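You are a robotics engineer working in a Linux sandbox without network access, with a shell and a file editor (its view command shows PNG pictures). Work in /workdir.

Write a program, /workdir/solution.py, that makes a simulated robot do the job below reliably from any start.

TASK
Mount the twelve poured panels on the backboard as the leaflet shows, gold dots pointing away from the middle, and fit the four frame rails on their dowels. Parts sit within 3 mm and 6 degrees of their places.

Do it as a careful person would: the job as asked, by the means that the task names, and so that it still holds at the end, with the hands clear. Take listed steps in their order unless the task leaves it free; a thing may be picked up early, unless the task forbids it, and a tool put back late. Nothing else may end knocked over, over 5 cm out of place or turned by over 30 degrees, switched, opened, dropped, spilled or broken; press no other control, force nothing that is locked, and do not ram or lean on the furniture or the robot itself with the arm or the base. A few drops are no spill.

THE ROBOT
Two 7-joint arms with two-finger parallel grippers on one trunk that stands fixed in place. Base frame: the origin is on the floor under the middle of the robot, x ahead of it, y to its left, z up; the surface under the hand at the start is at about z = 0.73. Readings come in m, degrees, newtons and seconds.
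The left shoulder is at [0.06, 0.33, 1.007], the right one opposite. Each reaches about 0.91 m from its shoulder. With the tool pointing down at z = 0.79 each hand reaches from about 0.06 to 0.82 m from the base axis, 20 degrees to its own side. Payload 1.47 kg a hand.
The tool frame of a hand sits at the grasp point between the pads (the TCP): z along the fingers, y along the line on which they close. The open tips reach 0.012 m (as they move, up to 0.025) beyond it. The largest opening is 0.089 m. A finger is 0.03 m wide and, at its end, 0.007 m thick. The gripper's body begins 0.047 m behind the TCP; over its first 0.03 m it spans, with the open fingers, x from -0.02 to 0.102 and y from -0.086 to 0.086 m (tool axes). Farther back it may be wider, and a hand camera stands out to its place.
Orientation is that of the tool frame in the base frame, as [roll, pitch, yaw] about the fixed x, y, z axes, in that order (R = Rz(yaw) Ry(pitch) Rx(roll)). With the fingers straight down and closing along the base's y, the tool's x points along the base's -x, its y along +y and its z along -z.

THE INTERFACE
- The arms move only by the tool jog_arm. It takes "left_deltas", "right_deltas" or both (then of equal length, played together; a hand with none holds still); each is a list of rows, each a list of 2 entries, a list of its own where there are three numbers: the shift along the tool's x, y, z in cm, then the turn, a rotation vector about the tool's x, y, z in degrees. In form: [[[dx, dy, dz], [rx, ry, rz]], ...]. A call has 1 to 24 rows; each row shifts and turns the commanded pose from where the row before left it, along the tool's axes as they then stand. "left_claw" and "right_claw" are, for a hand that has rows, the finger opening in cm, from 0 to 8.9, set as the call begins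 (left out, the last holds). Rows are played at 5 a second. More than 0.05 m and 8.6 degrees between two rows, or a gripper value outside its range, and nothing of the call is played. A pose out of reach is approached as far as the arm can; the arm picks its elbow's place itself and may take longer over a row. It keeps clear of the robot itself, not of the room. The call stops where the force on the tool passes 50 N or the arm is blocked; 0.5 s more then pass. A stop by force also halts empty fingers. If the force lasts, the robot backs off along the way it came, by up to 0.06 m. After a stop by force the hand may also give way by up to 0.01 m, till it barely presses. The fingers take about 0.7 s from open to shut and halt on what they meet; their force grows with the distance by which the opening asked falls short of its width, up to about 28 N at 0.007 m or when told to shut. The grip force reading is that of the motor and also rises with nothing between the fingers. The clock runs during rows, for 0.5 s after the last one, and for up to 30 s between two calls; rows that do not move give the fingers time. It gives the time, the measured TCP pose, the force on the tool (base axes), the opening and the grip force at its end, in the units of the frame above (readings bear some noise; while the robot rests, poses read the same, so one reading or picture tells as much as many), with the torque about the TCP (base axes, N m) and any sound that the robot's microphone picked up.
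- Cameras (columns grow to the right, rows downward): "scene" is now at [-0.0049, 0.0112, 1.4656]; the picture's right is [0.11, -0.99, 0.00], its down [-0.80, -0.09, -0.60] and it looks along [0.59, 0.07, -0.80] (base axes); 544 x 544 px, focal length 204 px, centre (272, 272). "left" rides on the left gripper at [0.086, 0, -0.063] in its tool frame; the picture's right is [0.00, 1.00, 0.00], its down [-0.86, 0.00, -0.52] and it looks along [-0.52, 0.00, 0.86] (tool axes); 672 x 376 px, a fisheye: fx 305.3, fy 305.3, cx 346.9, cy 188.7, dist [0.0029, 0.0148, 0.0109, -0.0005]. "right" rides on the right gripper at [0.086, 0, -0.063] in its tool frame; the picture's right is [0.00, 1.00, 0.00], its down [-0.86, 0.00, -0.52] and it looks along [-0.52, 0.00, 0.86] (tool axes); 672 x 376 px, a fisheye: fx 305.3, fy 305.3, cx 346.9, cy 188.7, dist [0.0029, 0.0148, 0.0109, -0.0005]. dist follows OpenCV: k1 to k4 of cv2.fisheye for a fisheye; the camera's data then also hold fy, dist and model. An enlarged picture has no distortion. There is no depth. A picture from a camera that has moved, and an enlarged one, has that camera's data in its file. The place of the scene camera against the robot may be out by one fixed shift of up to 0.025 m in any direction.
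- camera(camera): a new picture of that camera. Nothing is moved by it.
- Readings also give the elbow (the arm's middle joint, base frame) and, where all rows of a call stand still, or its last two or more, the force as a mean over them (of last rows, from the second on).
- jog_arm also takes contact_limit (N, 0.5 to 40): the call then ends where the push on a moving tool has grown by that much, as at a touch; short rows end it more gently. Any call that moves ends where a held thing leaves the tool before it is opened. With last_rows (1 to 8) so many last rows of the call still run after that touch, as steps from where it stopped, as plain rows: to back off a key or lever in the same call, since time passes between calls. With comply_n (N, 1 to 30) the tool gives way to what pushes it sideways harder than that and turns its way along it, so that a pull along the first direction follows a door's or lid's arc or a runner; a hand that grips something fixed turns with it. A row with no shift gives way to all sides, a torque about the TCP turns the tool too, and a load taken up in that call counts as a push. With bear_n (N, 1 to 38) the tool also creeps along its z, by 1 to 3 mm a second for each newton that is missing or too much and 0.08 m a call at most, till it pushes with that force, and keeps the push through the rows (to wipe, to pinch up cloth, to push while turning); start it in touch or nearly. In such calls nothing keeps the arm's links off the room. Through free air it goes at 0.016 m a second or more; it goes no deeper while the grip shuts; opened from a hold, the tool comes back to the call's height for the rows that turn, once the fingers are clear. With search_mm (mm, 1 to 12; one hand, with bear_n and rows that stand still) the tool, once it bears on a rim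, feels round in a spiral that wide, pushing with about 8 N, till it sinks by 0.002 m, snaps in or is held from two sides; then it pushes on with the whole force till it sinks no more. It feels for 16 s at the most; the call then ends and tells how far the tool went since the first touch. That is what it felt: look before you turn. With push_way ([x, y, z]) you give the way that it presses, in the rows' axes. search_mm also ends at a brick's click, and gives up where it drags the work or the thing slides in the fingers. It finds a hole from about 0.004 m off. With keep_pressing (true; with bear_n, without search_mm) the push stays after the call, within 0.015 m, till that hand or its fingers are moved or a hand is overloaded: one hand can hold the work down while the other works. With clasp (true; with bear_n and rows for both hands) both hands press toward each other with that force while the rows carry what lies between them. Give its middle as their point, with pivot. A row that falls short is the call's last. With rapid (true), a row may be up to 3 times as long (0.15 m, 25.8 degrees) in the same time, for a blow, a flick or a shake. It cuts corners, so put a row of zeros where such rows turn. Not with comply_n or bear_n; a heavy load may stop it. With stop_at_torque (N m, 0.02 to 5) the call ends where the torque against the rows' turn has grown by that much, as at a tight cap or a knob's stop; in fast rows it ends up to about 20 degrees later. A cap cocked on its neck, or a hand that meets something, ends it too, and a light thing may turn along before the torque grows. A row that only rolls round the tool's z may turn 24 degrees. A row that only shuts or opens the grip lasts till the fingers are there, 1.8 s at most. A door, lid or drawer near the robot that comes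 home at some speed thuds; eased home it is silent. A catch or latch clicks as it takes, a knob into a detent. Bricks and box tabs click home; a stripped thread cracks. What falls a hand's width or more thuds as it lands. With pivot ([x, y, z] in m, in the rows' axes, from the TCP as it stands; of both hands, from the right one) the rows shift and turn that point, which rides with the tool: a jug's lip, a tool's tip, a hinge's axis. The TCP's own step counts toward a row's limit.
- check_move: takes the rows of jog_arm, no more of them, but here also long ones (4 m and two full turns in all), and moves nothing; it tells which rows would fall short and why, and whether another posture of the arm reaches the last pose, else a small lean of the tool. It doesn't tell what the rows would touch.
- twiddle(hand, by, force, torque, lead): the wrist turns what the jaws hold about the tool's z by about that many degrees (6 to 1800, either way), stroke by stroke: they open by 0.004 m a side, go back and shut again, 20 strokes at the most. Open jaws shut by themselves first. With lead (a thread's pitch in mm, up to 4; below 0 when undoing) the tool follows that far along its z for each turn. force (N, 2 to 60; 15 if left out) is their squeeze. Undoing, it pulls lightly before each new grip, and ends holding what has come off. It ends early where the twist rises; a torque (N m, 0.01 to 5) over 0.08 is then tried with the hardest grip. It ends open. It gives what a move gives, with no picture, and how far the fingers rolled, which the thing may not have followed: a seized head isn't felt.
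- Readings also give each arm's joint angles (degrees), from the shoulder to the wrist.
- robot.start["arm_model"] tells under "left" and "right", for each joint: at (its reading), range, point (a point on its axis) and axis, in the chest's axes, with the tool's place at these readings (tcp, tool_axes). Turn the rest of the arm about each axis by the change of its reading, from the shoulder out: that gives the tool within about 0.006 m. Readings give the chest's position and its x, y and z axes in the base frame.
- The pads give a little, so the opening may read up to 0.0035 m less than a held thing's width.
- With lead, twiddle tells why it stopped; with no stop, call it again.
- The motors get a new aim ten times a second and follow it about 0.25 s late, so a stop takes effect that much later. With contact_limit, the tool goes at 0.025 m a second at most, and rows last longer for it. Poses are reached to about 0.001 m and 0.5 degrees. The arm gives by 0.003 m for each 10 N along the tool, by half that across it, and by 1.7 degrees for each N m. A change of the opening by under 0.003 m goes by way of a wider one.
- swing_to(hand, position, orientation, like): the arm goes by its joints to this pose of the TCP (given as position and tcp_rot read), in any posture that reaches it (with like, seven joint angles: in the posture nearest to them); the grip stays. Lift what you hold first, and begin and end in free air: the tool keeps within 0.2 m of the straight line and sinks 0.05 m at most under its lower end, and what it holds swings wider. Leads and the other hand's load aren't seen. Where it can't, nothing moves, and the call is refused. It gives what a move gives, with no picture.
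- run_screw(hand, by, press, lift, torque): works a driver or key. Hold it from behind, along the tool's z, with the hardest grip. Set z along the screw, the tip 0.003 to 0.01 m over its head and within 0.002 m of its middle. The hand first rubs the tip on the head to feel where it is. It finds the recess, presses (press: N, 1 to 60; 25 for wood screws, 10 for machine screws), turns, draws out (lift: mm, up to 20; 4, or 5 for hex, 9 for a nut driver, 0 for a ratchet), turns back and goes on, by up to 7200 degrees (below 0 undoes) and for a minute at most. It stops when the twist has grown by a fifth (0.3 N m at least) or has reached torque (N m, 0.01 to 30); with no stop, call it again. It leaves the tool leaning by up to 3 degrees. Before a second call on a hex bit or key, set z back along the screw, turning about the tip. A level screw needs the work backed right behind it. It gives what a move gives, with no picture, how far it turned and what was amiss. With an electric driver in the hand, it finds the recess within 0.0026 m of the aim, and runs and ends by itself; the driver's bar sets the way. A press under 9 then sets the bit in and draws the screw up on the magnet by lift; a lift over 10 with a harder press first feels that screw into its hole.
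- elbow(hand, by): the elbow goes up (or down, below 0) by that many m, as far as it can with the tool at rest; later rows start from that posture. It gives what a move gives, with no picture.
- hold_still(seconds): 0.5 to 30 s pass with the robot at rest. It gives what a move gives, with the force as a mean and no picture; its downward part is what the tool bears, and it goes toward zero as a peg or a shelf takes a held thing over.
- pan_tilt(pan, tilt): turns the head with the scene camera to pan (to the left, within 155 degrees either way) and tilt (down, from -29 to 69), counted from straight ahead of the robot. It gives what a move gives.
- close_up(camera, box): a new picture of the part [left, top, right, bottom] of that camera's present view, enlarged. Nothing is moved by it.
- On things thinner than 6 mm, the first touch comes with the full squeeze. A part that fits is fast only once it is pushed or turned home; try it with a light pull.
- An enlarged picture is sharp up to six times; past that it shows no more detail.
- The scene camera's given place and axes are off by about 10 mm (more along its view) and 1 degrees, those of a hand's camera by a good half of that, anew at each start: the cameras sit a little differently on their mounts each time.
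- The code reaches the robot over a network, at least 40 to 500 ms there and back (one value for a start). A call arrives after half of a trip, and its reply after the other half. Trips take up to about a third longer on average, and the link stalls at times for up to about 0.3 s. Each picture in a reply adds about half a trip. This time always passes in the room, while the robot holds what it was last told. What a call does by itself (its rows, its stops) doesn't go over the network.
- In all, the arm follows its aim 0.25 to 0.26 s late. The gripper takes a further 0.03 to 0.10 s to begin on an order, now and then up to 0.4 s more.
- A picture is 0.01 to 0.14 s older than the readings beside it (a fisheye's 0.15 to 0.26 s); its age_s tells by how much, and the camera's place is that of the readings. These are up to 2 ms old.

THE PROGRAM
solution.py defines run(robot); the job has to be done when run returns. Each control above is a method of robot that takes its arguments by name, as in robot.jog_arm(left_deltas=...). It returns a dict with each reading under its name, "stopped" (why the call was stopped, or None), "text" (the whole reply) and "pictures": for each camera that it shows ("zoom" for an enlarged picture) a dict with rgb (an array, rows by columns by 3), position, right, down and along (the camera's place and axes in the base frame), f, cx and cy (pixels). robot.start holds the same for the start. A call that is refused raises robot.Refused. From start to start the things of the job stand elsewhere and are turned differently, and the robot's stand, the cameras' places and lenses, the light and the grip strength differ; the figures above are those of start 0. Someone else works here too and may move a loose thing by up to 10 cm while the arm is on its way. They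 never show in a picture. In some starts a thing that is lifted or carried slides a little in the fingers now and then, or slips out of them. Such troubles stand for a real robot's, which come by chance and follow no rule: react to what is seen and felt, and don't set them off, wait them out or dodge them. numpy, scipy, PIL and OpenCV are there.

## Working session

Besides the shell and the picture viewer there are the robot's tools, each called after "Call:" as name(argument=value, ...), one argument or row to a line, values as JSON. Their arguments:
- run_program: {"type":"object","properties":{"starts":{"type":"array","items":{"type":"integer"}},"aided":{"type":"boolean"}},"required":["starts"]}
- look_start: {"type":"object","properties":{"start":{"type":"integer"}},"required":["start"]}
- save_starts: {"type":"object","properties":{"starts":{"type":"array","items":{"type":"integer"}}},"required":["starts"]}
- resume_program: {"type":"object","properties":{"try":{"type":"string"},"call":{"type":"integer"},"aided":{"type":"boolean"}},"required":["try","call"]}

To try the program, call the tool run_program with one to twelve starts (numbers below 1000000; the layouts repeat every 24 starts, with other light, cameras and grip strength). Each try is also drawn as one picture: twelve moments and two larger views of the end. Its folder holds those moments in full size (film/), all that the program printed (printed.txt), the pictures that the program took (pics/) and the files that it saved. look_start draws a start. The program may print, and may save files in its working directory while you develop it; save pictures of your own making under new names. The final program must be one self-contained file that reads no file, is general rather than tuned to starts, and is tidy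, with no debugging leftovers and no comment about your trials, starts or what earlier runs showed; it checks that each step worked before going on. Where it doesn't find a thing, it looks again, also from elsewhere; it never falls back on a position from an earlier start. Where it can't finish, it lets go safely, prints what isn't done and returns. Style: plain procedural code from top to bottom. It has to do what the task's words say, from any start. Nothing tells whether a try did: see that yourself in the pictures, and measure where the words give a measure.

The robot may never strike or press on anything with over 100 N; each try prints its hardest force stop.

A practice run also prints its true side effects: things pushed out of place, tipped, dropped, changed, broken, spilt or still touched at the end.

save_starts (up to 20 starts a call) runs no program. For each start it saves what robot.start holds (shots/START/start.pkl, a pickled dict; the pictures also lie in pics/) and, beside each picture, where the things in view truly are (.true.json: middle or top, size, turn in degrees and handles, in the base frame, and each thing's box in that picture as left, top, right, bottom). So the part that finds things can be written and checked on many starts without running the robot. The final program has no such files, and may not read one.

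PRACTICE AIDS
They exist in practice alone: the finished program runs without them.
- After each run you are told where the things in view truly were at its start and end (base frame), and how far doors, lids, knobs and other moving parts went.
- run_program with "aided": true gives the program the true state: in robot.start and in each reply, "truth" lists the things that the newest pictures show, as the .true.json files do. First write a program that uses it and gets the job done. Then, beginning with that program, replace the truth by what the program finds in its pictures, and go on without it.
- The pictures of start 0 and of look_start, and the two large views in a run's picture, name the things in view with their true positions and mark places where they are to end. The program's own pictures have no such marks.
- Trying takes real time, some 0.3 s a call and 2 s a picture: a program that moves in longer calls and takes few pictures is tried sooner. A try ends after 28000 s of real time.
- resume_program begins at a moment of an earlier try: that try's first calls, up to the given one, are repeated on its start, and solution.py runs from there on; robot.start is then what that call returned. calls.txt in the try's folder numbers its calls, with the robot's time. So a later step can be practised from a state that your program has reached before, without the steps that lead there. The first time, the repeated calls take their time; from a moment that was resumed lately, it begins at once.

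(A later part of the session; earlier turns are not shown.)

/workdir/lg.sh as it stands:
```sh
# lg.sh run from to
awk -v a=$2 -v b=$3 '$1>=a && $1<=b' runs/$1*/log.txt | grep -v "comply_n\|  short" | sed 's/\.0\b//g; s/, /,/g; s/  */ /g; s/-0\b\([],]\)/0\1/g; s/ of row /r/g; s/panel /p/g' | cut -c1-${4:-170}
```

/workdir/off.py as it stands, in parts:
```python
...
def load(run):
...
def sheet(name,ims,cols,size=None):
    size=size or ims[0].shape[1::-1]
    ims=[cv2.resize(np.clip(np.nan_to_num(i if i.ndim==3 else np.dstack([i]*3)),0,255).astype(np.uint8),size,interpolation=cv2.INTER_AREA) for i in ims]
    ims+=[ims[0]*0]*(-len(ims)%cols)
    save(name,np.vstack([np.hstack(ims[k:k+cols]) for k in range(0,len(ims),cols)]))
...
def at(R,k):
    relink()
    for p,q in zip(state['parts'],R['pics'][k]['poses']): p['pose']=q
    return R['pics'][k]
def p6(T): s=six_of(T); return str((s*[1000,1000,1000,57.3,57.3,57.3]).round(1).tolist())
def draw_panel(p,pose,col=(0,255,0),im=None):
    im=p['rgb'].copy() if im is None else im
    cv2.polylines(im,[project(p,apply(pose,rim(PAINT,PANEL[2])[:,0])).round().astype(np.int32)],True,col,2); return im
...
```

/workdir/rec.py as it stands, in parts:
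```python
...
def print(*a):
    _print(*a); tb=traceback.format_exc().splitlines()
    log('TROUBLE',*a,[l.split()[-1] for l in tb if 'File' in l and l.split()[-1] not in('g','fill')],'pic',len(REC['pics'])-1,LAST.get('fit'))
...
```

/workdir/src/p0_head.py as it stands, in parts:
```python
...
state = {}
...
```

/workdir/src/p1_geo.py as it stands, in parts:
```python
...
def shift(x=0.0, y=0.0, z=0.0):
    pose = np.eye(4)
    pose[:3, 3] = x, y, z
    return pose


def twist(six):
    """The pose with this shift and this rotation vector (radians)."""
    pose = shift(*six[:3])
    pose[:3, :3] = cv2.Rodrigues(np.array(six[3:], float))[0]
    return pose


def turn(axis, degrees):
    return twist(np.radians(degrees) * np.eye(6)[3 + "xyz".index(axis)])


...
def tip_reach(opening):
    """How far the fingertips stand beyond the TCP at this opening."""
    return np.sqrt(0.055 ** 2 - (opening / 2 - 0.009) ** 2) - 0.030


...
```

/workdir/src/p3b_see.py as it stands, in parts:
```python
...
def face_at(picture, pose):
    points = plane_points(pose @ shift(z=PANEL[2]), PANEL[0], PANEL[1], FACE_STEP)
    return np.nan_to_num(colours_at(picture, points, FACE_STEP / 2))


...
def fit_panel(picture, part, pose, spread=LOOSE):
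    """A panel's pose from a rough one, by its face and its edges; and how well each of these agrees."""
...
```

Call:
run_program(
  starts=[107,109,110,112,114,115,117,119],
  aided=true,
)

```text
start 107: the program ran to its end; ended at 1423 s after 848 calls; force stops 0; side effects: none; picture: runs/017_start107/film.png
truly, at the start (base frame, m): purple poured panel middle [0.735, -0.336, 0.749], turned 96.0 degrees; blue poured panel middle [0.663, 0.528, 0.749], turned 87.0 degrees; teal poured panel middle [0.5, -0.311, 0.749], turned 98.0 degrees; green poured panel middle [0.575, 0.526, 0.749], turned 172.0 degrees; pink poured panel middle [0.609, -0.346, 0.748], turned 50.0 degrees; black poured panel middle [0.53, 0.365, 0.749], turned -87.0 degrees; white poured panel middle [0.792, -0.208, 0.745], turned 145.0 degrees; yellow poured panel middle [0.635, 0.451, 0.749], turned 108.0 degrees; red poured panel middle [0.766, 0.353, 0.749], turned 73.0 degrees; orange poured panel middle [0.652, -0.167, 0.749], turned 166.0 degrees; brown poured panel middle [0.776, 0.472, 0.747], turned -36.0 degrees; grey poured panel middle [0.629, -0.241, 0.749], turned 14.0 degrees; long frame rail middle [0.416, 0.284, 0.744], turned 92.0 degrees; long frame rail middle [0.448, -0.082, 0.755], turned 91.0 degrees; short frame rail middle [0.63, 0.3, 0.755], turned 0.0 degrees; short frame rail middle [0.591, -0.091, 0.755], turned -174.0 degrees
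truly, at the end (base frame, m): purple poured panel middle [0.71, 0.196, 0.759], turned -90.0 degrees; blue poured panel middle [0.71, 0.132, 0.759], turned -90.0 degrees; teal poured panel middle [0.71, 0.068, 0.759], turned -90.0 degrees; green poured panel middle [0.71, 0.004, 0.759], turned -90.0 degrees; pink poured panel middle [0.646, 0.196, 0.759], turned -90.0 degrees; black poured panel middle [0.645, 0.132, 0.759], turned -90.0 degrees; white poured panel middle [0.645, 0.069, 0.759], turned -90.0 degrees; yellow poured panel middle [0.645, 0.004, 0.759], turned -90.0 degrees; red poured panel middle [0.582, 0.197, 0.759], turned -90.0 degrees; orange poured panel middle [0.582, 0.132, 0.759], turned -90.0 degrees; brown poured panel middle [0.581, 0.069, 0.759], turned -90.0 degrees; grey poured panel middle [0.581, 0.004, 0.759], turned -90.0 degrees; long frame rail middle [0.538, 0.1, 0.765], turned -90.0 degrees; long frame rail middle [0.754, 0.1, 0.765], turned 90.0 degrees; short frame rail middle [0.646, 0.24, 0.765], turned 0.0 degrees; short frame rail middle [0.646, -0.04, 0.765], turned 0.0 degrees
panel 3 of row 2: it doesn't lie in the fingers as it should
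The panels and the rails are in their places.

start 109: the program ran to its end; ended at 1359 s after 834 calls; force stops 0; side effects: none; picture: runs/017_start109/film.png
truly, at the start (base frame, m): purple poured panel middle [0.714, -0.362, 0.749], turned -117.0 degrees; blue poured panel middle [0.775, 0.227, 0.748], turned 101.0 degrees; teal poured panel middle [0.567, -0.29, 0.749], turned -54.0 degrees; green poured panel middle [0.565, 0.431, 0.749], turned 50.0 degrees; pink poured panel middle [0.601, -0.416, 0.749], turned 94.0 degrees; black poured panel middle [0.566, 0.259, 0.749], turned -149.0 degrees; white poured panel middle [0.778, -0.265, 0.747], turned 153.0 degrees; yellow poured panel middle [0.704, 0.389, 0.749], turned 92.0 degrees; red poured panel middle [0.679, 0.269, 0.749], turned 140.0 degrees; orange poured panel middle [0.7, -0.265, 0.749], turned -88.0 degrees; brown poured panel middle [0.473, 0.403, 0.749], turned -154.0 degrees; grey poured panel middle [0.522, -0.427, 0.749], turned 75.0 degrees; long frame rail middle [0.451, 0.204, 0.755], turned -97.0 degrees; long frame rail middle [0.46, -0.165, 0.755], turned -90.0 degrees; short frame rail middle [0.63, 0.2, 0.755], turned 0.0 degrees; short frame rail middle [0.616, -0.193, 0.755], turned -171.0 degrees
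truly, at the end (base frame, m): purple poured panel middle [0.71, 0.096, 0.759], turned -90.0 degrees; blue poured panel middle [0.71, 0.032, 0.759], turned -90.0 degrees; teal poured panel middle [0.709, -0.032, 0.759], turned -91.0 degrees; green poured panel middle [0.709, -0.096, 0.759], turned -90.0 degrees; pink poured panel middle [0.646, 0.096, 0.759], turned -90.0 degrees; black poured panel middle [0.646, 0.032, 0.759], turned -90.0 degrees; white poured panel middle [0.645, -0.032, 0.759], turned -90.0 degrees; yellow poured panel middle [0.646, -0.096, 0.759], turned -90.0 degrees; red poured panel middle [0.582, 0.096, 0.759], turned -90.0 degrees; orange poured panel middle [0.581, 0.032, 0.759], turned -90.0 degrees; brown poured panel middle [0.582, -0.032, 0.759], turned -90.0 degrees; grey poured panel middle [0.581, -0.096, 0.759], turned -90.0 degrees; long frame rail middle [0.753, -0.001, 0.765], turned -90.0 degrees; long frame rail middle [0.537, 0.0, 0.765], turned -90.0 degrees; short frame rail middle [0.646, 0.14, 0.765], turned 180.0 degrees; short frame rail middle [0.646, -0.14, 0.765], turned 0.0 degrees
panel 2 of row 1: it didn't come up in the fingers
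The panels and the rails are in their places.

start 110: the program ran to its end; ended at 1434 s after 883 calls; force stops 0; side effects: none; picture: runs/017_start110/film.png
truly, at the start (base frame, m): purple poured panel middle [0.8, -0.156, 0.738], turned 3.0 degrees; blue poured panel middle [0.791, 0.387, 0.745], turned 113.0 degrees; teal poured panel middle [0.491, -0.323, 0.749], turned 62.0 degrees; green poured panel middle [0.756, 0.523, 0.749], turned -81.0 degrees; pink poured panel middle [0.53, -0.25, 0.749], turned -177.0 degrees; black poured panel middle [0.542, 0.302, 0.749], turned -158.0 degrees; white poured panel middle [0.7, -0.25, 0.749], turned -88.0 degrees; yellow poured panel middle [0.674, 0.348, 0.749], turned 169.0 degrees; red poured panel middle [0.766, 0.294, 0.749], turned 91.0 degrees; orange poured panel middle [0.687, -0.129, 0.749], turned 123.0 degrees; brown poured panel middle [0.572, 0.442, 0.749], turned 152.0 degrees; grey poured panel middle [0.565, -0.159, 0.749], turned 132.0 degrees; long frame rail middle [0.46, 0.265, 0.755], turned -90.0 degrees; long frame rail middle [0.409, -0.072, 0.744], turned 92.0 degrees; short frame rail middle [0.555, 0.536, 0.755], turned 14.0 degrees; short frame rail middle [0.681, -0.322, 0.755], turned -167.0 degrees
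truly, at the end (base frame, m): purple poured panel middle [0.71, 0.196, 0.759], turned -90.0 degrees; blue poured panel middle [0.709, 0.132, 0.759], turned -90.0 degrees; teal poured panel middle [0.709, 0.068, 0.759], turned -90.0 degrees; green poured panel middle [0.709, 0.004, 0.759], turned -90.0 degrees; pink poured panel middle [0.646, 0.197, 0.759], turned -90.0 degrees; black poured panel middle [0.645, 0.133, 0.759], turned -91.0 degrees; white poured panel middle [0.645, 0.068, 0.759], turned -90.0 degrees; yellow poured panel middle [0.645, 0.005, 0.759], turned -90.0 degrees; red poured panel middle [0.581, 0.197, 0.759], turned -90.0 degrees; orange poured panel middle [0.581, 0.133, 0.759], turned -90.0 degrees; brown poured panel middle [0.581, 0.069, 0.759], turned -90.0 degrees; grey poured panel middle [0.58, 0.004, 0.759], turned -90.0 degrees; long frame rail middle [0.537, 0.1, 0.765], turned -90.0 degrees; long frame rail middle [0.753, 0.1, 0.765], turned 90.0 degrees; short frame rail middle [0.646, 0.241, 0.765], turned 0.0 degrees; short frame rail middle [0.645, -0.04, 0.765], turned 0.0 degrees
The panels and the rails are in their places.

start 112: the program ran to its end; ended at 1470 s after 804 calls; force stops 0; side effects: none; picture: runs/017_start112/film.png
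truly, at the start (base frame, m): purple poured panel middle [0.649, -0.175, 0.744], turned 124.0 degrees; blue poured panel middle [0.505, 0.532, 0.749], turned -66.0 degrees; teal poured panel middle [0.542, -0.35, 0.746], turned 162.0 degrees; green poured panel middle [0.383, 0.55, 0.747], turned 32.0 degrees; pink poured panel middle [0.379, -0.319, 0.749], turned -34.0 degrees; black poured panel middle [0.367, 0.41, 0.749], turned -91.0 degrees; white poured panel middle [0.291, -0.291, 0.749], turned 49.0 degrees; yellow poured panel middle [0.516, 0.443, 0.749], turned 1.0 degrees; red poured panel middle [0.465, 0.365, 0.749], turned -94.0 degrees; orange poured panel middle [0.459, -0.17, 0.749], turned 19.0 degrees; brown poured panel middle [0.629, 0.437, 0.747], turned 29.0 degrees; grey poured panel middle [0.559, -0.238, 0.749], turned 29.0 degrees; long frame rail middle [0.31, 0.265, 0.755], turned -90.0 degrees; long frame rail middle [0.31, -0.065, 0.755], turned -90.0 degrees; short frame rail middle [0.48, 0.3, 0.755], turned 0.0 degrees; short frame rail middle [0.536, -0.091, 0.755], turned 175.0 degrees
truly, at the end (base frame, m): purple poured panel middle [0.559, 0.196, 0.759], turned -90.0 degrees; blue poured panel middle [0.559, 0.132, 0.759], turned -90.0 degrees; teal poured panel middle [0.56, 0.068, 0.759], turned -90.0 degrees; green poured panel middle [0.56, 0.005, 0.759], turned -90.0 degrees; pink poured panel middle [0.495, 0.197, 0.759], turned -90.0 degrees; black poured panel middle [0.495, 0.132, 0.759], turned -90.0 degrees; white poured panel middle [0.496, 0.069, 0.759], turned -90.0 degrees; yellow poured panel middle [0.495, 0.005, 0.759], turned -90.0 degrees; red poured panel middle [0.431, 0.197, 0.759], turned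 -90.0 degrees; orange poured panel middle [0.431, 0.133, 0.759], turned -90.0 degrees; brown poured panel middle [0.431, 0.069, 0.759], turned -90.0 degrees; grey poured panel middle [0.432, 0.004, 0.759], turned -90.0 degrees; long frame rail middle [0.387, 0.101, 0.765], turned -90.0 degrees; long frame rail middle [0.603, 0.101, 0.765], turned 90.0 degrees; short frame rail middle [0.495, -0.04, 0.765], turned 0.0 degrees; short frame rail middle [0.496, 0.24, 0.765], turned 180.0 degrees
The panels and the rails are in their places.

start 114: the program ran to its end; ended at 1493 s after 884 calls; force stops 0; side effects: none; picture: runs/017_start114/film.png
truly, at the start (base frame, m): purple poured panel middle [0.465, -0.215, 0.749], turned -94.0 degrees; blue poured panel middle [0.4, 0.5, 0.747], turned 35.0 degrees; teal poured panel middle [0.598, -0.205, 0.749], turned -17.0 degrees; green poured panel middle [0.49, 0.484, 0.749], turned -102.0 degrees; pink poured panel middle [0.371, -0.207, 0.749], turned -146.0 degrees; black poured panel middle [0.417, 0.37, 0.749], turned -4.0 degrees; white poured panel middle [0.596, -0.356, 0.749], turned -150.0 degrees; yellow poured panel middle [0.501, 0.383, 0.749], turned 54.0 degrees; red poured panel middle [0.53, 0.304, 0.749], turned 174.0 degrees; orange poured panel middle [0.487, -0.4, 0.746], turned 84.0 degrees; brown poured panel middle [0.616, 0.464, 0.749], turned 2.0 degrees; grey poured panel middle [0.407, -0.385, 0.749], turned 162.0 degrees; long frame rail middle [0.295, 0.283, 0.755], turned 86.0 degrees; long frame rail middle [0.301, -0.146, 0.755], turned 89.0 degrees; short frame rail middle [0.48, 0.25, 0.755], turned 0.0 degrees; short frame rail middle [0.48, -0.15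, 0.755], turned 0.0 degrees
truly, at the end (base frame, m): purple poured panel middle [0.56, 0.146, 0.759], turned -90.0 degrees; blue poured panel middle [0.559, 0.082, 0.759], turned -90.0 degrees; teal poured panel middle [0.56, 0.018, 0.759], turned -90.0 degrees; green poured panel middle [0.56, -0.046, 0.759], turned -90.0 degrees; pink poured panel middle [0.495, 0.146, 0.759], turned -90.0 degrees; black poured panel middle [0.496, 0.082, 0.759], turned -90.0 degrees; white poured panel middle [0.496, 0.018, 0.759], turned -90.0 degrees; yellow poured panel middle [0.495, -0.046, 0.759], turned -90.0 degrees; red poured panel middle [0.431, 0.146, 0.759], turned -90.0 degrees; orange poured panel middle [0.431, 0.082, 0.759], turned -90.0 degrees; brown poured panel middle [0.431, 0.018, 0.759], turned -90.0 degrees; grey poured panel middle [0.431, -0.046, 0.759], turned -90.0 degrees; long frame rail middle [0.388, 0.05, 0.765], turned -90.0 degrees; long frame rail middle [0.604, 0.05, 0.765], turned -90.0 degrees; short frame rail middle [0.496, 0.19, 0.765], turned 180.0 degrees; short frame rail middle [0.495, -0.09, 0.765], turned 0.0 degrees
panel 3 of row 1: it didn't come up in the fingers
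panel 1 of row 3: it didn't come up in the fingers
the left rail: it has slipped out
The panels and the rails are in their places.

start 115: the program ran to its end; ended at 1245 s after 781 calls; force stops 0; side effects: none; picture: runs/017_start115/film.png
truly, at the start (base frame, m): purple poured panel middle [0.54, -0.203, 0.749], turned -112.0 degrees; blue poured panel middle [0.646, 0.379, 0.744], turned -73.0 degrees; teal poured panel middle [0.374, -0.196, 0.749], turned 138.0 degrees; green poured panel middle [0.437, 0.45, 0.749], turned 103.0 degrees; pink poured panel middle [0.303, -0.295, 0.749], turned 141.0 degrees; black poured panel middle [0.38, 0.365, 0.749], turned -87.0 degrees; white poured panel middle [0.623, -0.191, 0.748], turned -139.0 degrees; yellow poured panel middle [0.627, 0.483, 0.747], turned 158.0 degrees; red poured panel middle [0.51, 0.387, 0.749], turned -95.0 degrees; orange poured panel middle [0.559, -0.331, 0.749], turned 143.0 degrees; brown poured panel middle [0.547, 0.501, 0.749], turned -169.0 degrees; grey poured panel middle [0.423, -0.322, 0.749], turned -17.0 degrees; long frame rail middle [0.31, 0.265, 0.755], turned -90.0 degrees; long frame rail middle [0.31, -0.065, 0.755], turned -90.0 degrees; short frame rail middle [0.48, 0.3, 0.755], turned 0.0 degrees; short frame rail middle [0.466, -0.102, 0.755], turned -175.0 degrees
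truly, at the end (base frame, m): purple poured panel middle [0.56, 0.196, 0.759], turned -90.0 degrees; blue poured panel middle [0.56, 0.132, 0.759], turned -90.0 degrees; teal poured panel middle [0.56, 0.068, 0.759], turned -90.0 degrees; green poured panel middle [0.56, 0.005, 0.759], turned -90.0 degrees; pink poured panel middle [0.496, 0.196, 0.759], turned -90.0 degrees; black poured panel middle [0.496, 0.132, 0.759], turned -90.0 degrees; white poured panel middle [0.495, 0.069, 0.759], turned -90.0 degrees; yellow poured panel middle [0.496, 0.004, 0.759], turned -90.0 degrees; red poured panel middle [0.431, 0.197, 0.759], turned -90.0 degrees; orange poured panel middle [0.431, 0.133, 0.759], turned -90.0 degrees; brown poured panel middle [0.431, 0.068, 0.759], turned -90.0 degrees; grey poured panel middle [0.431, 0.005, 0.759], turned -90.0 degrees; long frame rail middle [0.604, 0.1, 0.765], turned -90.0 degrees; long frame rail middle [0.387, 0.1, 0.765], turned -90.0 degrees; short frame rail middle [0.496, 0.24, 0.765], turned 0.0 degrees; short frame rail middle [0.495, -0.04, 0.765], turned -180.0 degrees
The panels and the rails are in their places.

start 117: the program ran to its end; ended at 1289 s after 816 calls; force stops 0; side effects: none; picture: runs/017_start117/film.png
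truly, at the start (base frame, m): purple poured panel middle [0.507, -0.284, 0.749], turned 99.0 degrees; blue poured panel middle [0.475, 0.569, 0.749], turned -176.0 degrees; teal poured panel middle [0.646, -0.198, 0.749], turned 100.0 degrees; green poured panel middle [0.726, 0.421, 0.747], turned -15.0 degrees; pink poured panel middle [0.688, -0.276, 0.749], turned 83.0 degrees; black poured panel middle [0.591, 0.599, 0.747], turned -103.0 degrees; white poured panel middle [0.402, -0.258, 0.749], turned 33.0 degrees; yellow poured panel middle [0.694, 0.542, 0.749], turned 39.0 degrees; red poured panel middle [0.577, 0.412, 0.749], turned -177.0 degrees; orange poured panel middle [0.615, -0.108, 0.749], turned -5.0 degrees; brown poured panel middle [0.389, 0.54, 0.749], turned 138.0 degrees; grey poured panel middle [0.48, -0.115, 0.749], turned -177.0 degrees; long frame rail middle [0.41, 0.315, 0.755], turned -90.0 degrees; long frame rail middle [0.41, -0.015, 0.755], turned -90.0 degrees; short frame rail middle [0.58, 0.35, 0.755], turned 0.0 degrees; short frame rail middle [0.58, -0.05, 0.755], turned 0.0 degrees
truly, at the end (base frame, m): purple poured panel middle [0.659, 0.246, 0.759], turned -90.0 degrees; blue poured panel middle [0.659, 0.182, 0.759], turned -90.0 degrees; teal poured panel middle [0.659, 0.118, 0.759], turned -90.0 degrees; green poured panel middle [0.659, 0.054, 0.759], turned -90.0 degrees; pink poured panel middle [0.595, 0.246, 0.759], turned -90.0 degrees; black poured panel middle [0.595, 0.182, 0.759], turned -90.0 degrees; white poured panel middle [0.595, 0.118, 0.759], turned -90.0 degrees; yellow poured panel middle [0.595, 0.054, 0.759], turned -90.0 degrees; red poured panel middle [0.531, 0.246, 0.759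], turned -90.0 degrees; orange poured panel middle [0.531, 0.182, 0.759], turned -90.0 degrees; brown poured panel middle [0.531, 0.118, 0.759], turned -90.0 degrees; grey poured panel middle [0.531, 0.054, 0.759], turned -90.0 degrees; long frame rail middle [0.703, 0.15, 0.765], turned 90.0 degrees; long frame rail middle [0.487, 0.15, 0.765], turned -90.0 degrees; short frame rail middle [0.596, 0.01, 0.765], turned 0.0 degrees; short frame rail middle [0.595, 0.29, 0.765], turned 0.0 degrees
The panels and the rails are in their places.

start 119: the program ran to its end; ended at 1615 s after 966 calls; force stops 0; side effects: none; picture: runs/017_start119/film.png
truly, at the start (base frame, m): purple poured panel middle [0.615, -0.265, 0.749], turned -94.0 degrees; blue poured panel middle [0.774, 0.336, 0.748], turned 174.0 degrees; teal poured panel middle [0.744, -0.248, 0.749], turned -95.0 degrees; green poured panel middle [0.698, 0.299, 0.749], turned 72.0 degrees; pink poured panel middle [0.616, -0.337, 0.749], turned -92.0 degrees; black poured panel middle [0.483, 0.365, 0.749], turned -109.0 degrees; white poured panel middle [0.668, -0.423, 0.749], turned 102.0 degrees; yellow poured panel middle [0.782, 0.404, 0.746], turned 83.0 degrees; red poured panel middle [0.573, 0.261, 0.749], turned -2.0 degrees; orange poured panel middle [0.752, -0.335, 0.749], turned 63.0 degrees; brown poured panel middle [0.692, 0.437, 0.749], turned 32.0 degrees; grey poured panel middle [0.53, -0.265, 0.749], turned -177.0 degrees; long frame rail middle [0.46, 0.165, 0.755], turned -90.0 degrees; long frame rail middle [0.436, -0.193, 0.755], turned 85.0 degrees; short frame rail middle [0.63, 0.2, 0.755], turned 0.0 degrees; short frame rail middle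 [0.585, -0.189, 0.755], turned -9.0 degrees
truly, at the end (base frame, m): purple poured panel middle [0.709, 0.096, 0.759], turned -91.0 degrees; blue poured panel middle [0.709, 0.032, 0.759], turned -90.0 degrees; teal poured panel middle [0.709, -0.032, 0.759], turned -90.0 degrees; green poured panel middle [0.709, -0.096, 0.759], turned -90.0 degrees; pink poured panel middle [0.645, 0.096, 0.759], turned -90.0 degrees; black poured panel middle [0.645, 0.032, 0.759], turned -90.0 degrees; white poured panel middle [0.645, -0.032, 0.759], turned -90.0 degrees; yellow poured panel middle [0.645, -0.096, 0.759], turned -90.0 degrees; red poured panel middle [0.581, 0.096, 0.759], turned -90.0 degrees; orange poured panel middle [0.581, 0.032, 0.759], turned -90.0 degrees; brown poured panel middle [0.581, -0.032, 0.759], turned -90.0 degrees; grey poured panel middle [0.581, -0.096, 0.759], turned -90.0 degrees; long frame rail middle [0.753, 0.0, 0.765], turned 90.0 degrees; long frame rail middle [0.537, 0.0, 0.765], turned -90.0 degrees; short frame rail middle [0.646, 0.141, 0.765], turned 0.0 degrees; short frame rail middle [0.645, -0.14, 0.765], turned 180.0 degrees
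panel 1 of row 1: it didn't come up in the fingers
panel 1 of row 1: it doesn't lie in the fingers as it should
panel 3 of row 2: the right hand was stopped: stopped (right hand): the held thing left the tool; the commanded pose is now the measured one
the far rail: it didn't come up in the fingers
The panels and the rails are in their places.
```

```bash
cd /workdir; grep MISSING reg3.txt; for n in 107 109 110 112 114 115 117 119; do echo "== $n"; sh lg.sh 017_start$n 0 5000 230 | grep "INSPECT\|REFUSED\|END\|ROOM\|search_mm\|NOT DONE"; done; for n in 107 109 114 119; do echo "== $n"; sh lg.sh 017_start$n 0 5000 200 | grep -B3 -A3 "TROUBLE"; done
```

```text
  MISSING yellow
== 107
 1020 INSPECT pic 91 not filled ['the far rail','the left rail','the right rail','the near rail'] 0
 1411 INSPECT pic 132 not filled [] [0.8,0.7,0.9,0.8,0.7,0.8]
 1422 END real 1526 pics 133
== 109
 320 REFUSED swing_to was refused: it found no way there; nothing moved
 632 jog_arm {'bear_n': 12,'search_mm': 5} stopped in row 6 (left hand): it sank and bears again,or is held from two sides; the commanded pose is now th F [0.5,0.1,-0.5] z 0.7754 
 1033 INSPECT pic 95 not filled ['the far rail','the left rail','the right rail','the near rail'] 0
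 1348 INSPECT pic 127 not filled [] [0.7,0.6,0.9,0.7,0.8,0.9]
 1359 END real 1555 pics 128
== 110
 1098 INSPECT pic 110 not filled ['the far rail','the left rail','the right rail','the near rail'] 0
 1424 INSPECT pic 142 not filled [] [0.8,0.6,0.9,0.7,0.9,0.9]
 1434 END real 1584 pics 143
== 112
 1055 INSPECT pic 86 not filled ['the far rail','the left rail','the right rail','the near rail'] 0
 1458 INSPECT pic 126 not filled [] [0.8,0.6,0.8,0.7,0.8,0.7]
 1470 END real 1628 pics 127
== 114
 991 INSPECT pic 90 not filled ['the far rail','the left rail','the right rail','the near rail'] 0
 1482 INSPECT pic 134 not filled [] [0.8,0.6,0.9,0.6,0.8,0.7]
 1493 END real 1578 pics 135
== 115
 571 jog_arm {'bear_n': 12,'search_mm': 5} stopped in row 6 (left hand): it sank and bears again,or is held from two sides; the commanded pose is now th F [0,0.2,0.7] z 0.7751 
 948 INSPECT pic 93 not filled ['the far rail','the left rail','the right rail','the near rail'] 0
 1235 INSPECT pic 125 not filled [] [0.8,0.5,0.8,0.8,0.9,0.8]
 1245 END real 1474 pics 126
== 117
 953 INSPECT pic 86 not filled ['the far rail','the left rail','the right rail','the near rail'] 0
 1277 INSPECT pic 118 not filled [] [0.8,0.6,0.8,0.7,0.9,0.8]
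 1289 END real 1491 pics 119
== 119
 1223 INSPECT pic 116 not filled ['the far rail','the left rail','the right rail','the near rail'] 0
 1605 INSPECT pic 152 not filled [] [0.8,0.8,0.8,0.4,0.8,0.6]
 1615 END real 1689 pics 153
== 107
 587 DONE p2r2 ['[0.7,1.1,0.6,0,0,-0.1]']
 587 PLAN p3r2 [791.2,-207.6,747.2,-11.5,7,-123.9] right cost 3.3 lean -20 off [0,-2.6,21.4] roll 8 open 0.062 mount slant 0 0s
 606 see 54 [-0.3,-0.2,-1,-0.8,-1.9,0.1] [0.8,0.8]
 620 TROUBLE p3r2: it doesn't lie in the fingers as it should ['advance','pick_up','check_load'] pic 55 [0.4,0.4]
 628 load 57 [-0.2,0,0.4,0,-1.6,0] [0.3,0.5] 0.0508
 641 PLAN p3r2 [731.3,-134.8,752.9,0,-0.2,-90.4] right cost 0.4 lean -10 off [0,-1.3,19.9] roll 0 open 0.064 mount slant 0 0s
 645 see 58 [-0.9,-0.6,-3.1,-0.3,0.1,-1.3] [0.8,0.8]
--
 1377 see 128 [0,0.6,-0.8,-0.2,0,0.1] [0.9,0.9]
 1377 DONE the near rail ['[0,-0.6,-0.8,0.1,0.3,-179.9]']
 1411 INSPECT pic 132 not filled [] [0.8,0.7,0.9,0.8,0.7,0.8]
 1422 TROUBLE The panels and the rails are in their places. [] pic 132 None
 1422 END real 1526 pics 133
== 109
 249 PLAN p2r1 [774.4,227.2,750,-32.1,1.7,-165.6] left cost 3.6 lean 40 off [4.9,0,22] roll 0 open 0.064 rest [86,322.9,-2,0,0,90] 3s
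 270 see 25 [-1.6,0,-1.9,-1,0.9,0.3] [0.9,1]
 283 jog_arm {} stopped in row 9 (left hand): the held thing left the tool; the commanded pose is now the measured one F [-0.5,0.8,-0.7] z 0.8315 
 283 TROUBLE p2r1: it didn't come up in the fingers ['advance','pick_up'] pic 25 None
 293 survey 1 pic 26 missing []
 293 PLAN p2r1 [784.3,231.5,745.7,-22.4,2.6,-164] left cost 2.3 lean -20 off [9.6,0,21.4] roll 0 open 0.064 rest [86,322.9,-2,0,0,90] 3s
 306 see 27 [-0.6,-0.3,-0.9,0.3,0.8,0] [0.9,1]
--
 1302 see 123 [0,0.2,-0.2,-0.1,-0.3,-0.1] [0.9,0]
 1302 DONE the near rail ['[0,0.2,-0.2,-0.1,-0.3,-0.1]']
 1348 INSPECT pic 127 not filled [] [0.7,0.6,0.9,0.7,0.8,0.9]
 1359 TROUBLE The panels and the rails are in their places. [] pic 127 None
 1359 END real 1555 pics 128
== 114
 337 PLAN p3r1 [597.9,-204.9,749.6,0,0.1,73.1] right cost 0 lean -0 off [0,0,17.6] roll 0 open 0.064 mount slant 0 0s
 351 see 32 [-0.5,0.3,0,0.1,0,0.1] [0.9,1]
 362 jog_arm {} stopped in row 7 (right hand): the held thing left the tool; the commanded pose is now the measured one F [-0.5,0.1,0.8] z 0.808 
 362 TROUBLE p3r1: it didn't come up in the fingers ['advance','pick_up'] pic 32 None
 375 survey 1 pic 33 missing []
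 375 PLAN p3r1 [593.9,-205.2,753.1,-6,1.2,72.1] right cost 0 lean -0 off [0,0,17.6] roll 0 open 0.064 mount slant 0 0s
 385 see 34 [1.5,-1.1,-3.2,3.9,-4.2,0.9] [0.9,1]
--
 704 PLAN p1r3 [530.7,303.7,750,-0.1,0.1,-95.6] left cost 0 lean -0 off [0,0,17.6] roll 0 open 0.064 mount slant 0 0s
 712 see 65 [-0.5,-0.3,-0.6,0.1,0,0] [0.8,0.8]
 725 jog_arm {} stopped in row 8 (left hand): the held thing left the tool; the commanded pose is now the measured one F [-0.4,0,0.3] z 0.8179 
 725 TROUBLE p1r3: it didn't come up in the fingers ['advance','pick_up'] pic 65 None
 736 survey 1 pic 66 missing []
 736 PLAN p1r3 [531,293.8,749.8,0,0,-95.7] left cost 0 lean -0 off [0,0,17.6] roll 0 open 0.064 mount slant 0 0s
 747 see 67 [0,-0.3,-0.5,0.1,-0.3,0] [0.7,1]
--
 1080 measure 99 [-0.6,-0.4,0.2,-0.7,0.8,-0.1] [0.6,0.4,1,0.9,1,0.9]
 1080 PLAN short rail [479.6,-150.2,755.1,-0.8,0,-0.1] left cost 2.2 lean -10 off [26.7,0,31.2] roll 0 open 0.032 mount slant 0 1s
 1100 see 100 [0,-0.2,-0.3,0.2,-0.4,0] [1,0.9]
 1113 TROUBLE the left rail: it has slipped out ['advance','pick_up','check_load'] pic 100 None
 1131 survey 1 pic 101 missing []
 1157 measure 103 [0.6,0.3,0.2,-0.4,0.1,0] [0.6,0.3,1,0.9,1,0.9]
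 1157 PLAN short rail [480.6,249.9,755.1,-0.4,0.1,-0.1] left cost 2.2 lean -10 off [26.7,0,31.2] roll 0 open 0.032 mount slant 0 0s
--
 1442 see 130 [0.5,0.6,-0.3,-0.1,0.1,0] [1,0.7]
 1442 DONE the near rail ['[-0.5,-0.6,-0.3,-0.2,-0.2,180]']
 1482 INSPECT pic 134 not filled [] [0.8,0.6,0.9,0.6,0.8,0.7]
 1493 TROUBLE The panels and the rails are in their places. [] pic 134 None
 1493 END real 1578 pics 135
== 119
 159 PLAN p1r1 [614.8,-264.7,749.5,0,-0.1,-3.5] right cost 3.1 lean 30 off [0,-3.8,22.1] roll 0 open 0.064 mount slant 0 5s
 195 see 20 [-0.6,-0.7,-0.2,0,0.1,-0.7] [0.7,1]
 209 jog_arm {} stopped in row 8 (right hand): the held thing left the tool; the commanded pose is now the measured one F [-0.1,0.7,-0.8] z 0.8236 
 209 TROUBLE p1r1: it didn't come up in the fingers ['advance','pick_up'] pic 20 None
 221 survey 1 pic 21 missing ['p2r3']
 221 PLAN p1r1 [613.8,-265.4,748.5,-0.1,0.2,-3.7] right cost 4.1 lean -20 off [-2.6,0,27.4] roll 8 open 0.066 mount slant 0 6s
 240 see 22 [-0.9,0.3,1.4,0.1,-0.1,-0.3] [0.9,1]
 253 TROUBLE p1r1: it doesn't lie in the fingers as it should ['advance','pick_up','check_load'] pic 23 [0.4,0.4]
 260 load 24 [-2.4,0.2,3.4,0,2.3,0] [0.4,0.4] 0.0509
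 273 PLAN p1r1 [602.5,-265.5,751.1,0.1,-0.3,-89.8] right cost 1.7 lean -20 off [-2.6,0,21.4] roll 0 open 0.064 mount slant 0 0s
 277 see 25 [-2.3,0.3,-1.1,-0.2,0,1.5] [0.9,1]
--
 685 see 60 [3.2,1.4,-6.7,-0.6,-3,-0.4] [0.9,0.8]
 698 load 61 [-1.1,-0.1,1,0,0.5,-0.1] [0.7,0.9] 0.0499
 702 swing_to {} stopped (right hand): the held thing left the tool; the commanded pose is now the measured one F [-0.1,0,-0.1] z 0.8203 
 702 TROUBLE p3r2: the right hand was stopped: stopped (right hand): the held thing left the tool; the commanded pose is now the measured one ['advance','seat','carry','travel','follow','swing'] pic 6
 714 survey 1 pic 62 missing ['p2r3']
 714 PLAN p3r2 [656.7,-277.8,750.2,-0.1,-0.1,100.1] right cost 0 lean -0 off [0,0,17.6] roll 0 open 0.064 mount slant 0 0s
 723 see 63 [-0.4,-0.7,-0.6,0.1,0.2,0.2] [0.9,1]
--
 1243 PLAN long rail [436,-194.2,755.6,-0.3,-0.2,84.8] left cost 4.4 lean -20 off [78.4,0,32.6] roll 0 open 0.032 mount slant 0 1s
 1258 see 119 [0.7,-0.2,-1.4,0.4,0.2,0] [1,0.9]
 1271 jog_arm {} stopped in row 8 (left hand): the held thing left the tool; the commanded pose is now the measured one F [0.1,-0.3,-0.8] z 0.8397 
 1271 TROUBLE the far rail: it didn't come up in the fingers ['advance','pick_up'] pic 119 None
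 1290 survey 1 pic 120 missing []
 1310 measure 122 [-0.4,-0.2,0.1,-0.2,0.2,0.1] [0.5,0.2,1,0.9,1,0.9]
 1310 PLAN long rail [460.1,164.5,754.4,-0.2,-0.4,90] left cost 4.4 lean -20 off [-78.4,0,32.6] roll 0 open 0.032 mount slant 0 1s
--
 1568 see 148 [-0.2,0.1,-0.4,-0.1,-0.1,0] [0.9,0.9]
 1568 DONE the near rail ['[0.2,-0.1,-0.4,-0.2,0.2,-180]']
 1605 INSPECT pic 152 not filled [] [0.8,0.8,0.8,0.4,0.8,0.6]
 1615 TROUBLE The panels and the rails are in their places. [] pic 152 None
 1615 END real 1689 pics 153
```

```bash
cd /workdir; export OMP_NUM_THREADS=1 OPENBLAS_NUM_THREADS=1
cat > t.py <<'E'
exec(open('off.py').read())
ims=[]
for run,k,i in (('017_start107',55,6),('017_start119',23,0),('016_start82',104,10)):
    R=load(run); p=at(R,k); part=state['parts'][i]; held=p['load']; T=p['base']
    across=np.abs(held[1, :3]).round(); spread = np.r_[0.005 - 0.0048 * across, 0.002 + 0.1 * across]
    pads=shift(z=tip_reach(0.05) - 0.006); im=draw_panel(p,T@held,(255,0,0)); best=None
    for sunk, tipped in ((0, 0), (0.003, 0), (0.009, 0), (0.003, 12), (0.003, -12)):
        guess = shift(z=-sunk) @ T @ pads @ turn("y", tipped) @ inv(pads) @ held
        f=fit_panel(p,part,guess,spread); print(k,sunk,tipped,p6(inv(T)@f[0]@inv(held)),np.round(f[1:],2))
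        if best is None or f[1]+f[2]>best[1]+best[2]: best=f
    ims.append(draw_panel(p,best[0],im=im)); 
    ims.append(np.hstack([face_at(p,best[0]),part['face']]))
sheet('a',ims[::2]+ims[1::2],3,(450,380))
E
python t.py 2>&1 | tail -20
```

```text
55 0 0 [2.8, -0.1, -0.4, 0.0, -2.3, 0.0] [0.35 0.48]
55 0.003 0 [-0.2, -0.4, 3.3, 0.0, -0.6, -0.0] [0.33 0.43]
55 0.009 0 [7.0, -0.2, 1.9, 0.0, 4.2, -0.0] [0.14 0.46]
55 0.003 12 [-6.4, -0.2, 9.3, -0.0, 9.3, -0.0] [0.42 0.38]
55 0.003 -12 [-4.3, -0.5, 3.4, 0.0, 0.0, 0.0] [0.44 0.38]
23 0 0 [-2.9, 0.6, 0.5, -0.0, 0.8, -0.0] [0.46 0.29]
23 0.003 0 [-3.7, 0.9, 1.2, -0.0, 0.9, -0.0] [0.48 0.38]
23 0.009 0 [16.7, 1.4, 4.5, -0.0, -5.1, -0.0] [0.22 0.34]
23 0.003 12 [-3.4, 0.7, 2.0, 0.0, 4.7, 0.0] [0.29 0.47]
23 0.003 -12 [-0.1, 0.9, -0.2, -0.0, -1.5, 0.0] [0.43 0.43]
104 0 0 [1.4, 0.7, -0.2, -0.0, -2.5, -0.0] [0.07 0.34]
104 0.003 0 [-0.3, -0.4, -0.1, 0.0, 5.5, -0.0] [0.24 0.36]
104 0.009 0 [11.1, -0.7, -0.0, -0.0, 14.7, 0.0] [0.14 0.4 ]
104 0.003 12 [-5.5, -0.3, 3.9, -0.0, 9.2, 0.0] [0.26 0.29]
104 0.003 -12 [8.5, -0.5, -5.8, -0.0, 0.0, -0.0] [0.07 0.45]
```

View /workdir/v/a.png

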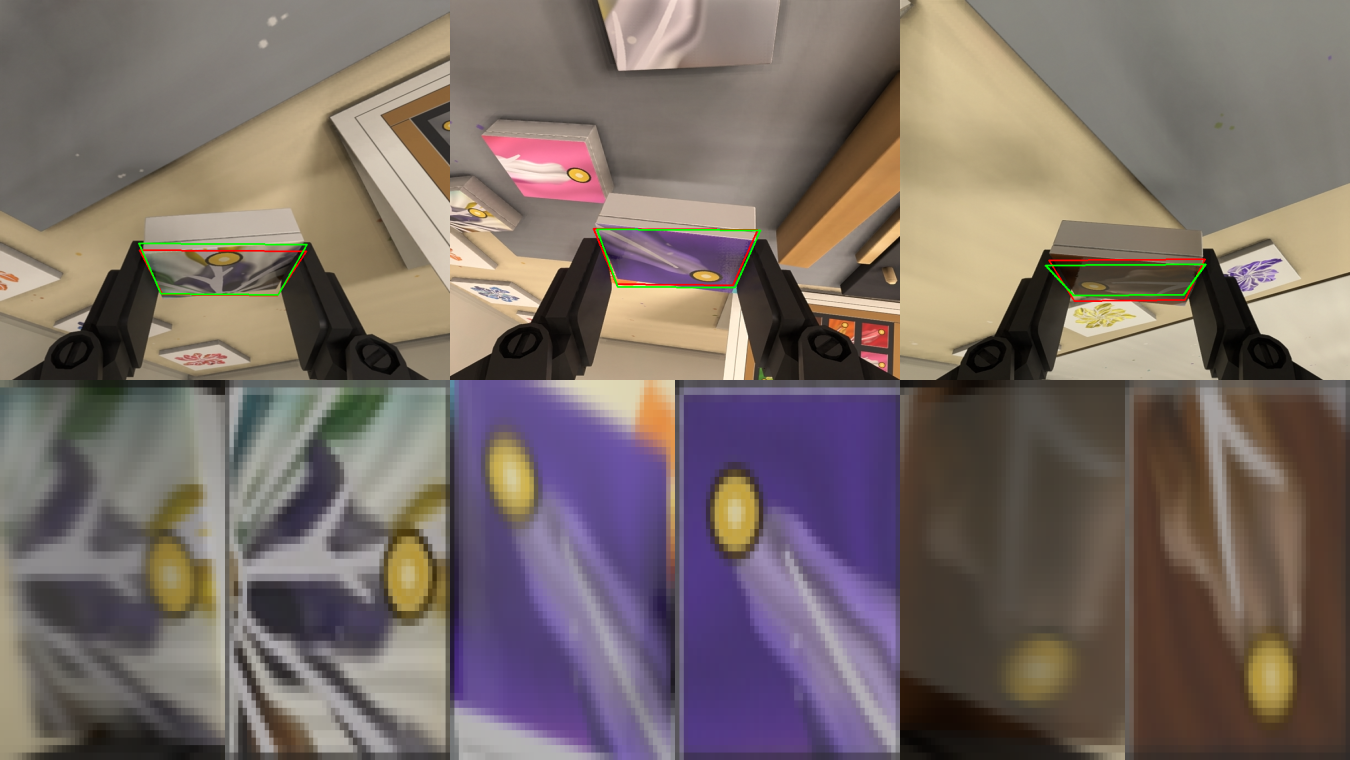

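```bash
cd /workdir; for d in runs/01[3467]*; do awk -v d=${d#runs/} '/PLAN|ROOM/{r=0} /(PLAN|ROOM) panel.*roll [1-9]/{r=1; l=$0; sub(/.*(left|right) cost/,"",l); p=$0; sub(/\].*/,"]",p); sub(/.*\[/,"[",p)} r&&/ load |TROUBLE/{x=$0; sub(/.* load /,"",x); sub(/.*TROUBLE/,"",x); print d,p,substr(l,1,50),"=>",substr(x,1,75); r=0}' $d/log.txt; done | sed 's/\.0\b//g; s/, /,/g' | cut -c1-200
```

```text
014_start54 [847.5,-275.2,751.3,1.1,11.3,60.2]  7.1 lean 30 off [-3.8,0,22.1] roll 16 open 0. =>  panel 3 of row 2: a finger met something on the way down ['advance','pick
014_start54 [848.6,-273.7,745.7,4.3,9.6,60.5]  4.6 lean 30 off [0,10.8,22.1] roll 8 open 0 => 67 [-0.5,0.2,2.1,0,0.4,0] [0.6,0.8] 0.0507
014_start60 [505.2,510.5,750.6,-1.5,0.4,6.1]  3.2 lean 20 off [-2.6,0,24.4] roll 8 open 0 => 40 [-0,0.1,2.4,0,-1.1,-0] [0.8,0.4] 0.0509
014_start60 [732,-66.5,765,3.3,1.1,-179.9]  3 lean 20 off [-0,-2.6,21.4] roll 8 open 0. => 48 [-1.5,0.3,3,-0,-2.9,0.1] [0.8,0.4] 0.0511
016_start73 [721.9,46.9,767.2,12.2,4,-2.4]  2.9 lean -10 off [0,1.3,22.9] roll 8 open 0 => 54 [0.5,-0.6,4,0,0.3,0] [0.5,0.4] 0.0509
016_start80 [710.2,-450.7,747.6,5.3,19.3,-146.7]  3 lean -10 off [-8.3,0,19.9] roll 8 open 0. => 31 [-5.7,-0.7,4.8,-0,3.3,-0] [0.6,0.5] 0.0516
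016_start82 [777.4,345.5,748.1,20.8,5.5,146.4]  3.4 lean -20 off [0,2.6,21.4] roll 8 open 0 =>  panel 3 of row 3: it doesn't lie in the fingers as it should ['advance','
017_start107 [791.2,-207.6,747.2,-11.5,7,-123.9]  3.3 lean -20 off [-0,-2.6,21.4] roll 8 open 0 =>  panel 3 of row 2: it doesn't lie in the fingers as it should ['advance','
017_start115 [303.2,-295.3,749.7,0.2,-0.3,-129.1]  2.3 lean -0 off [0,0,20.6] roll 8 open 0.06 => 47 [1,-0.1,0.9,0,-0.6,-0] [0.6,0.5] 0.0505
017_start119 [613.8,-265.4,748.5,-0.1,0.2,-3.7]  4.1 lean -20 off [-2.6,0,27.4] roll 8 open 0. =>  panel 1 of row 1: it doesn't lie in the fingers as it should ['advance','
```

```bash
cd /workdir; export OMP_NUM_THREADS=1 OPENBLAS_NUM_THREADS=1
cat > t.py <<'E'
exec(open('off.py').read())
for run,k,i in (('017_start107',55,6),('017_start119',23,0),('016_start82',104,10),('017_start115',47,None),('016_start80',31,2),('016_start73',54,None)):
    R=load(run); p=at(R,k); T=p['base']; 
    if i is None: i=[j for j in range(12) if p['poses'][j] is None and R['pics'][k-1]['poses'][j] is not None][0]
    part=state['parts'][i]
    for roll in (8,-8,0):
        h0=p['load']; ax=np.cross(h0[1,:3],[0,0,1]); held=h0@twist(np.r_[0,0,0,np.radians(roll)*ax])
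        across=np.abs(held[1, :3]).round(); slant=norm(held[1,:3]*(1-across))
        spread = np.r_[0.005 - 0.0048 * across+0.01*slant, 0.002 + 0.1 * across+0.3*slant]
        f=fit_panel(p,part,T@held,spread); print(run[4:],k,roll,p6(inv(T)@f[0]@inv(held)),np.round(f[1:],2))
E
python t.py 2>&1 | tail -20
```

```text
start107 55 8 [-0.6, 4.8, 2.6, 13.7, -1.4, -4.1] [0.69 0.92]
start107 55 -8 [-0.6, -0.9, 1.8, -0.9, -1.4, 1.2] [0.69 0.91]
start107 55 0 [2.8, -0.1, -0.4, 0.0, -2.3, 0.0] [0.35 0.48]
start119 23 8 [-1.2, 0.5, 0.3, -0.4, 0.1, -0.3] [0.8  0.92]
start119 23 -8 [-5.0, -5.2, 6.0, -14.6, -1.7, 5.7] [0.77 0.68]
start119 23 0 [-2.9, 0.6, 0.5, -0.0, 0.8, -0.0] [0.46 0.29]
start82 104 8 [-0.3, 0.8, 0.2, 0.7, -0.5, -1.0] [0.56 0.92]
start82 104 -8 [-0.2, -4.9, 1.0, -14.1, -0.4, 4.5] [0.55 0.91]
start82 104 0 [1.4, 0.7, -0.2, -0.0, -2.5, -0.0] [0.07 0.34]
start115 47 8 [-5.9, 3.1, 8.0, 2.5, -0.4, -0.7] [0.77 0.36]
start115 47 -8 [0.1, -0.4, 0.4, -0.5, -0.7, -0.1] [0.77 1.  ]
start115 47 0 [1.0, -0.1, 0.9, 0.0, -0.6, -0.0] [0.62 0.45]
start80 31 8 [-3.1, -0.3, 3.3, 3.2, 0.6, 0.8] [0.41 0.49]
start80 31 -8 [-0.3, -0.7, 1.6, 1.0, -0.7, 1.0] [0.73 0.91]
start80 31 0 [-5.4, -0.7, 4.7, 0.0, 3.2, -0.0] [0.6  0.49]
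start73 54 8 [0.9, 5.8, 3.8, 15.6, -0.4, -2.6] [0.72 1.  ]
start73 54 -8 [0.9, -0.3, 2.8, 0.2, -0.4, 0.2] [0.72 1.  ]
start73 54 0 [0.2, -0.6, 4.1, 0.0, 0.5, 0.0] [0.5  0.42]
```

```bash
cd /workdir; for d in runs/01[3467]*; do awk -v d=${d#runs/} '/PLAN|ROOM/{r=0} /(PLAN|ROOM) (long|short).*roll [1-9]/{r=1; l=$0; sub(/.*(left|right) cost/,"",l); p=$0; sub(/\].*/,"]",p); sub(/.*\[/,"[",p)} r&&/ load |TROUBLE/{x=$0; sub(/.* load /,"",x); sub(/.*TROUBLE/,"",x); print d,p,substr(l,1,50),"=>",substr(x,1,85); r=0}' $d/log.txt; done | sed 's/\.0\b//g; s/, /,/g' | cut -c1-200; grep -h " load " runs/017*/log.txt | awk '$NF<0.03{print $NF}' | sort | uniq -c
```

```text
016_start80 [819,-262.4,754.3,-0.6,-0.7,92.1]  5.9 lean -0 off [-25,0,29] roll 16 open 0 => 205 [-0.1,-0.4,-0.2,-0,0.2,0] [0.9,0.9] 0.0181
      3 0.0177
     30 0.0179
     33 0.018
     12 0.0181
     12 0.0182
      8 0.0183
      2 0.028
```

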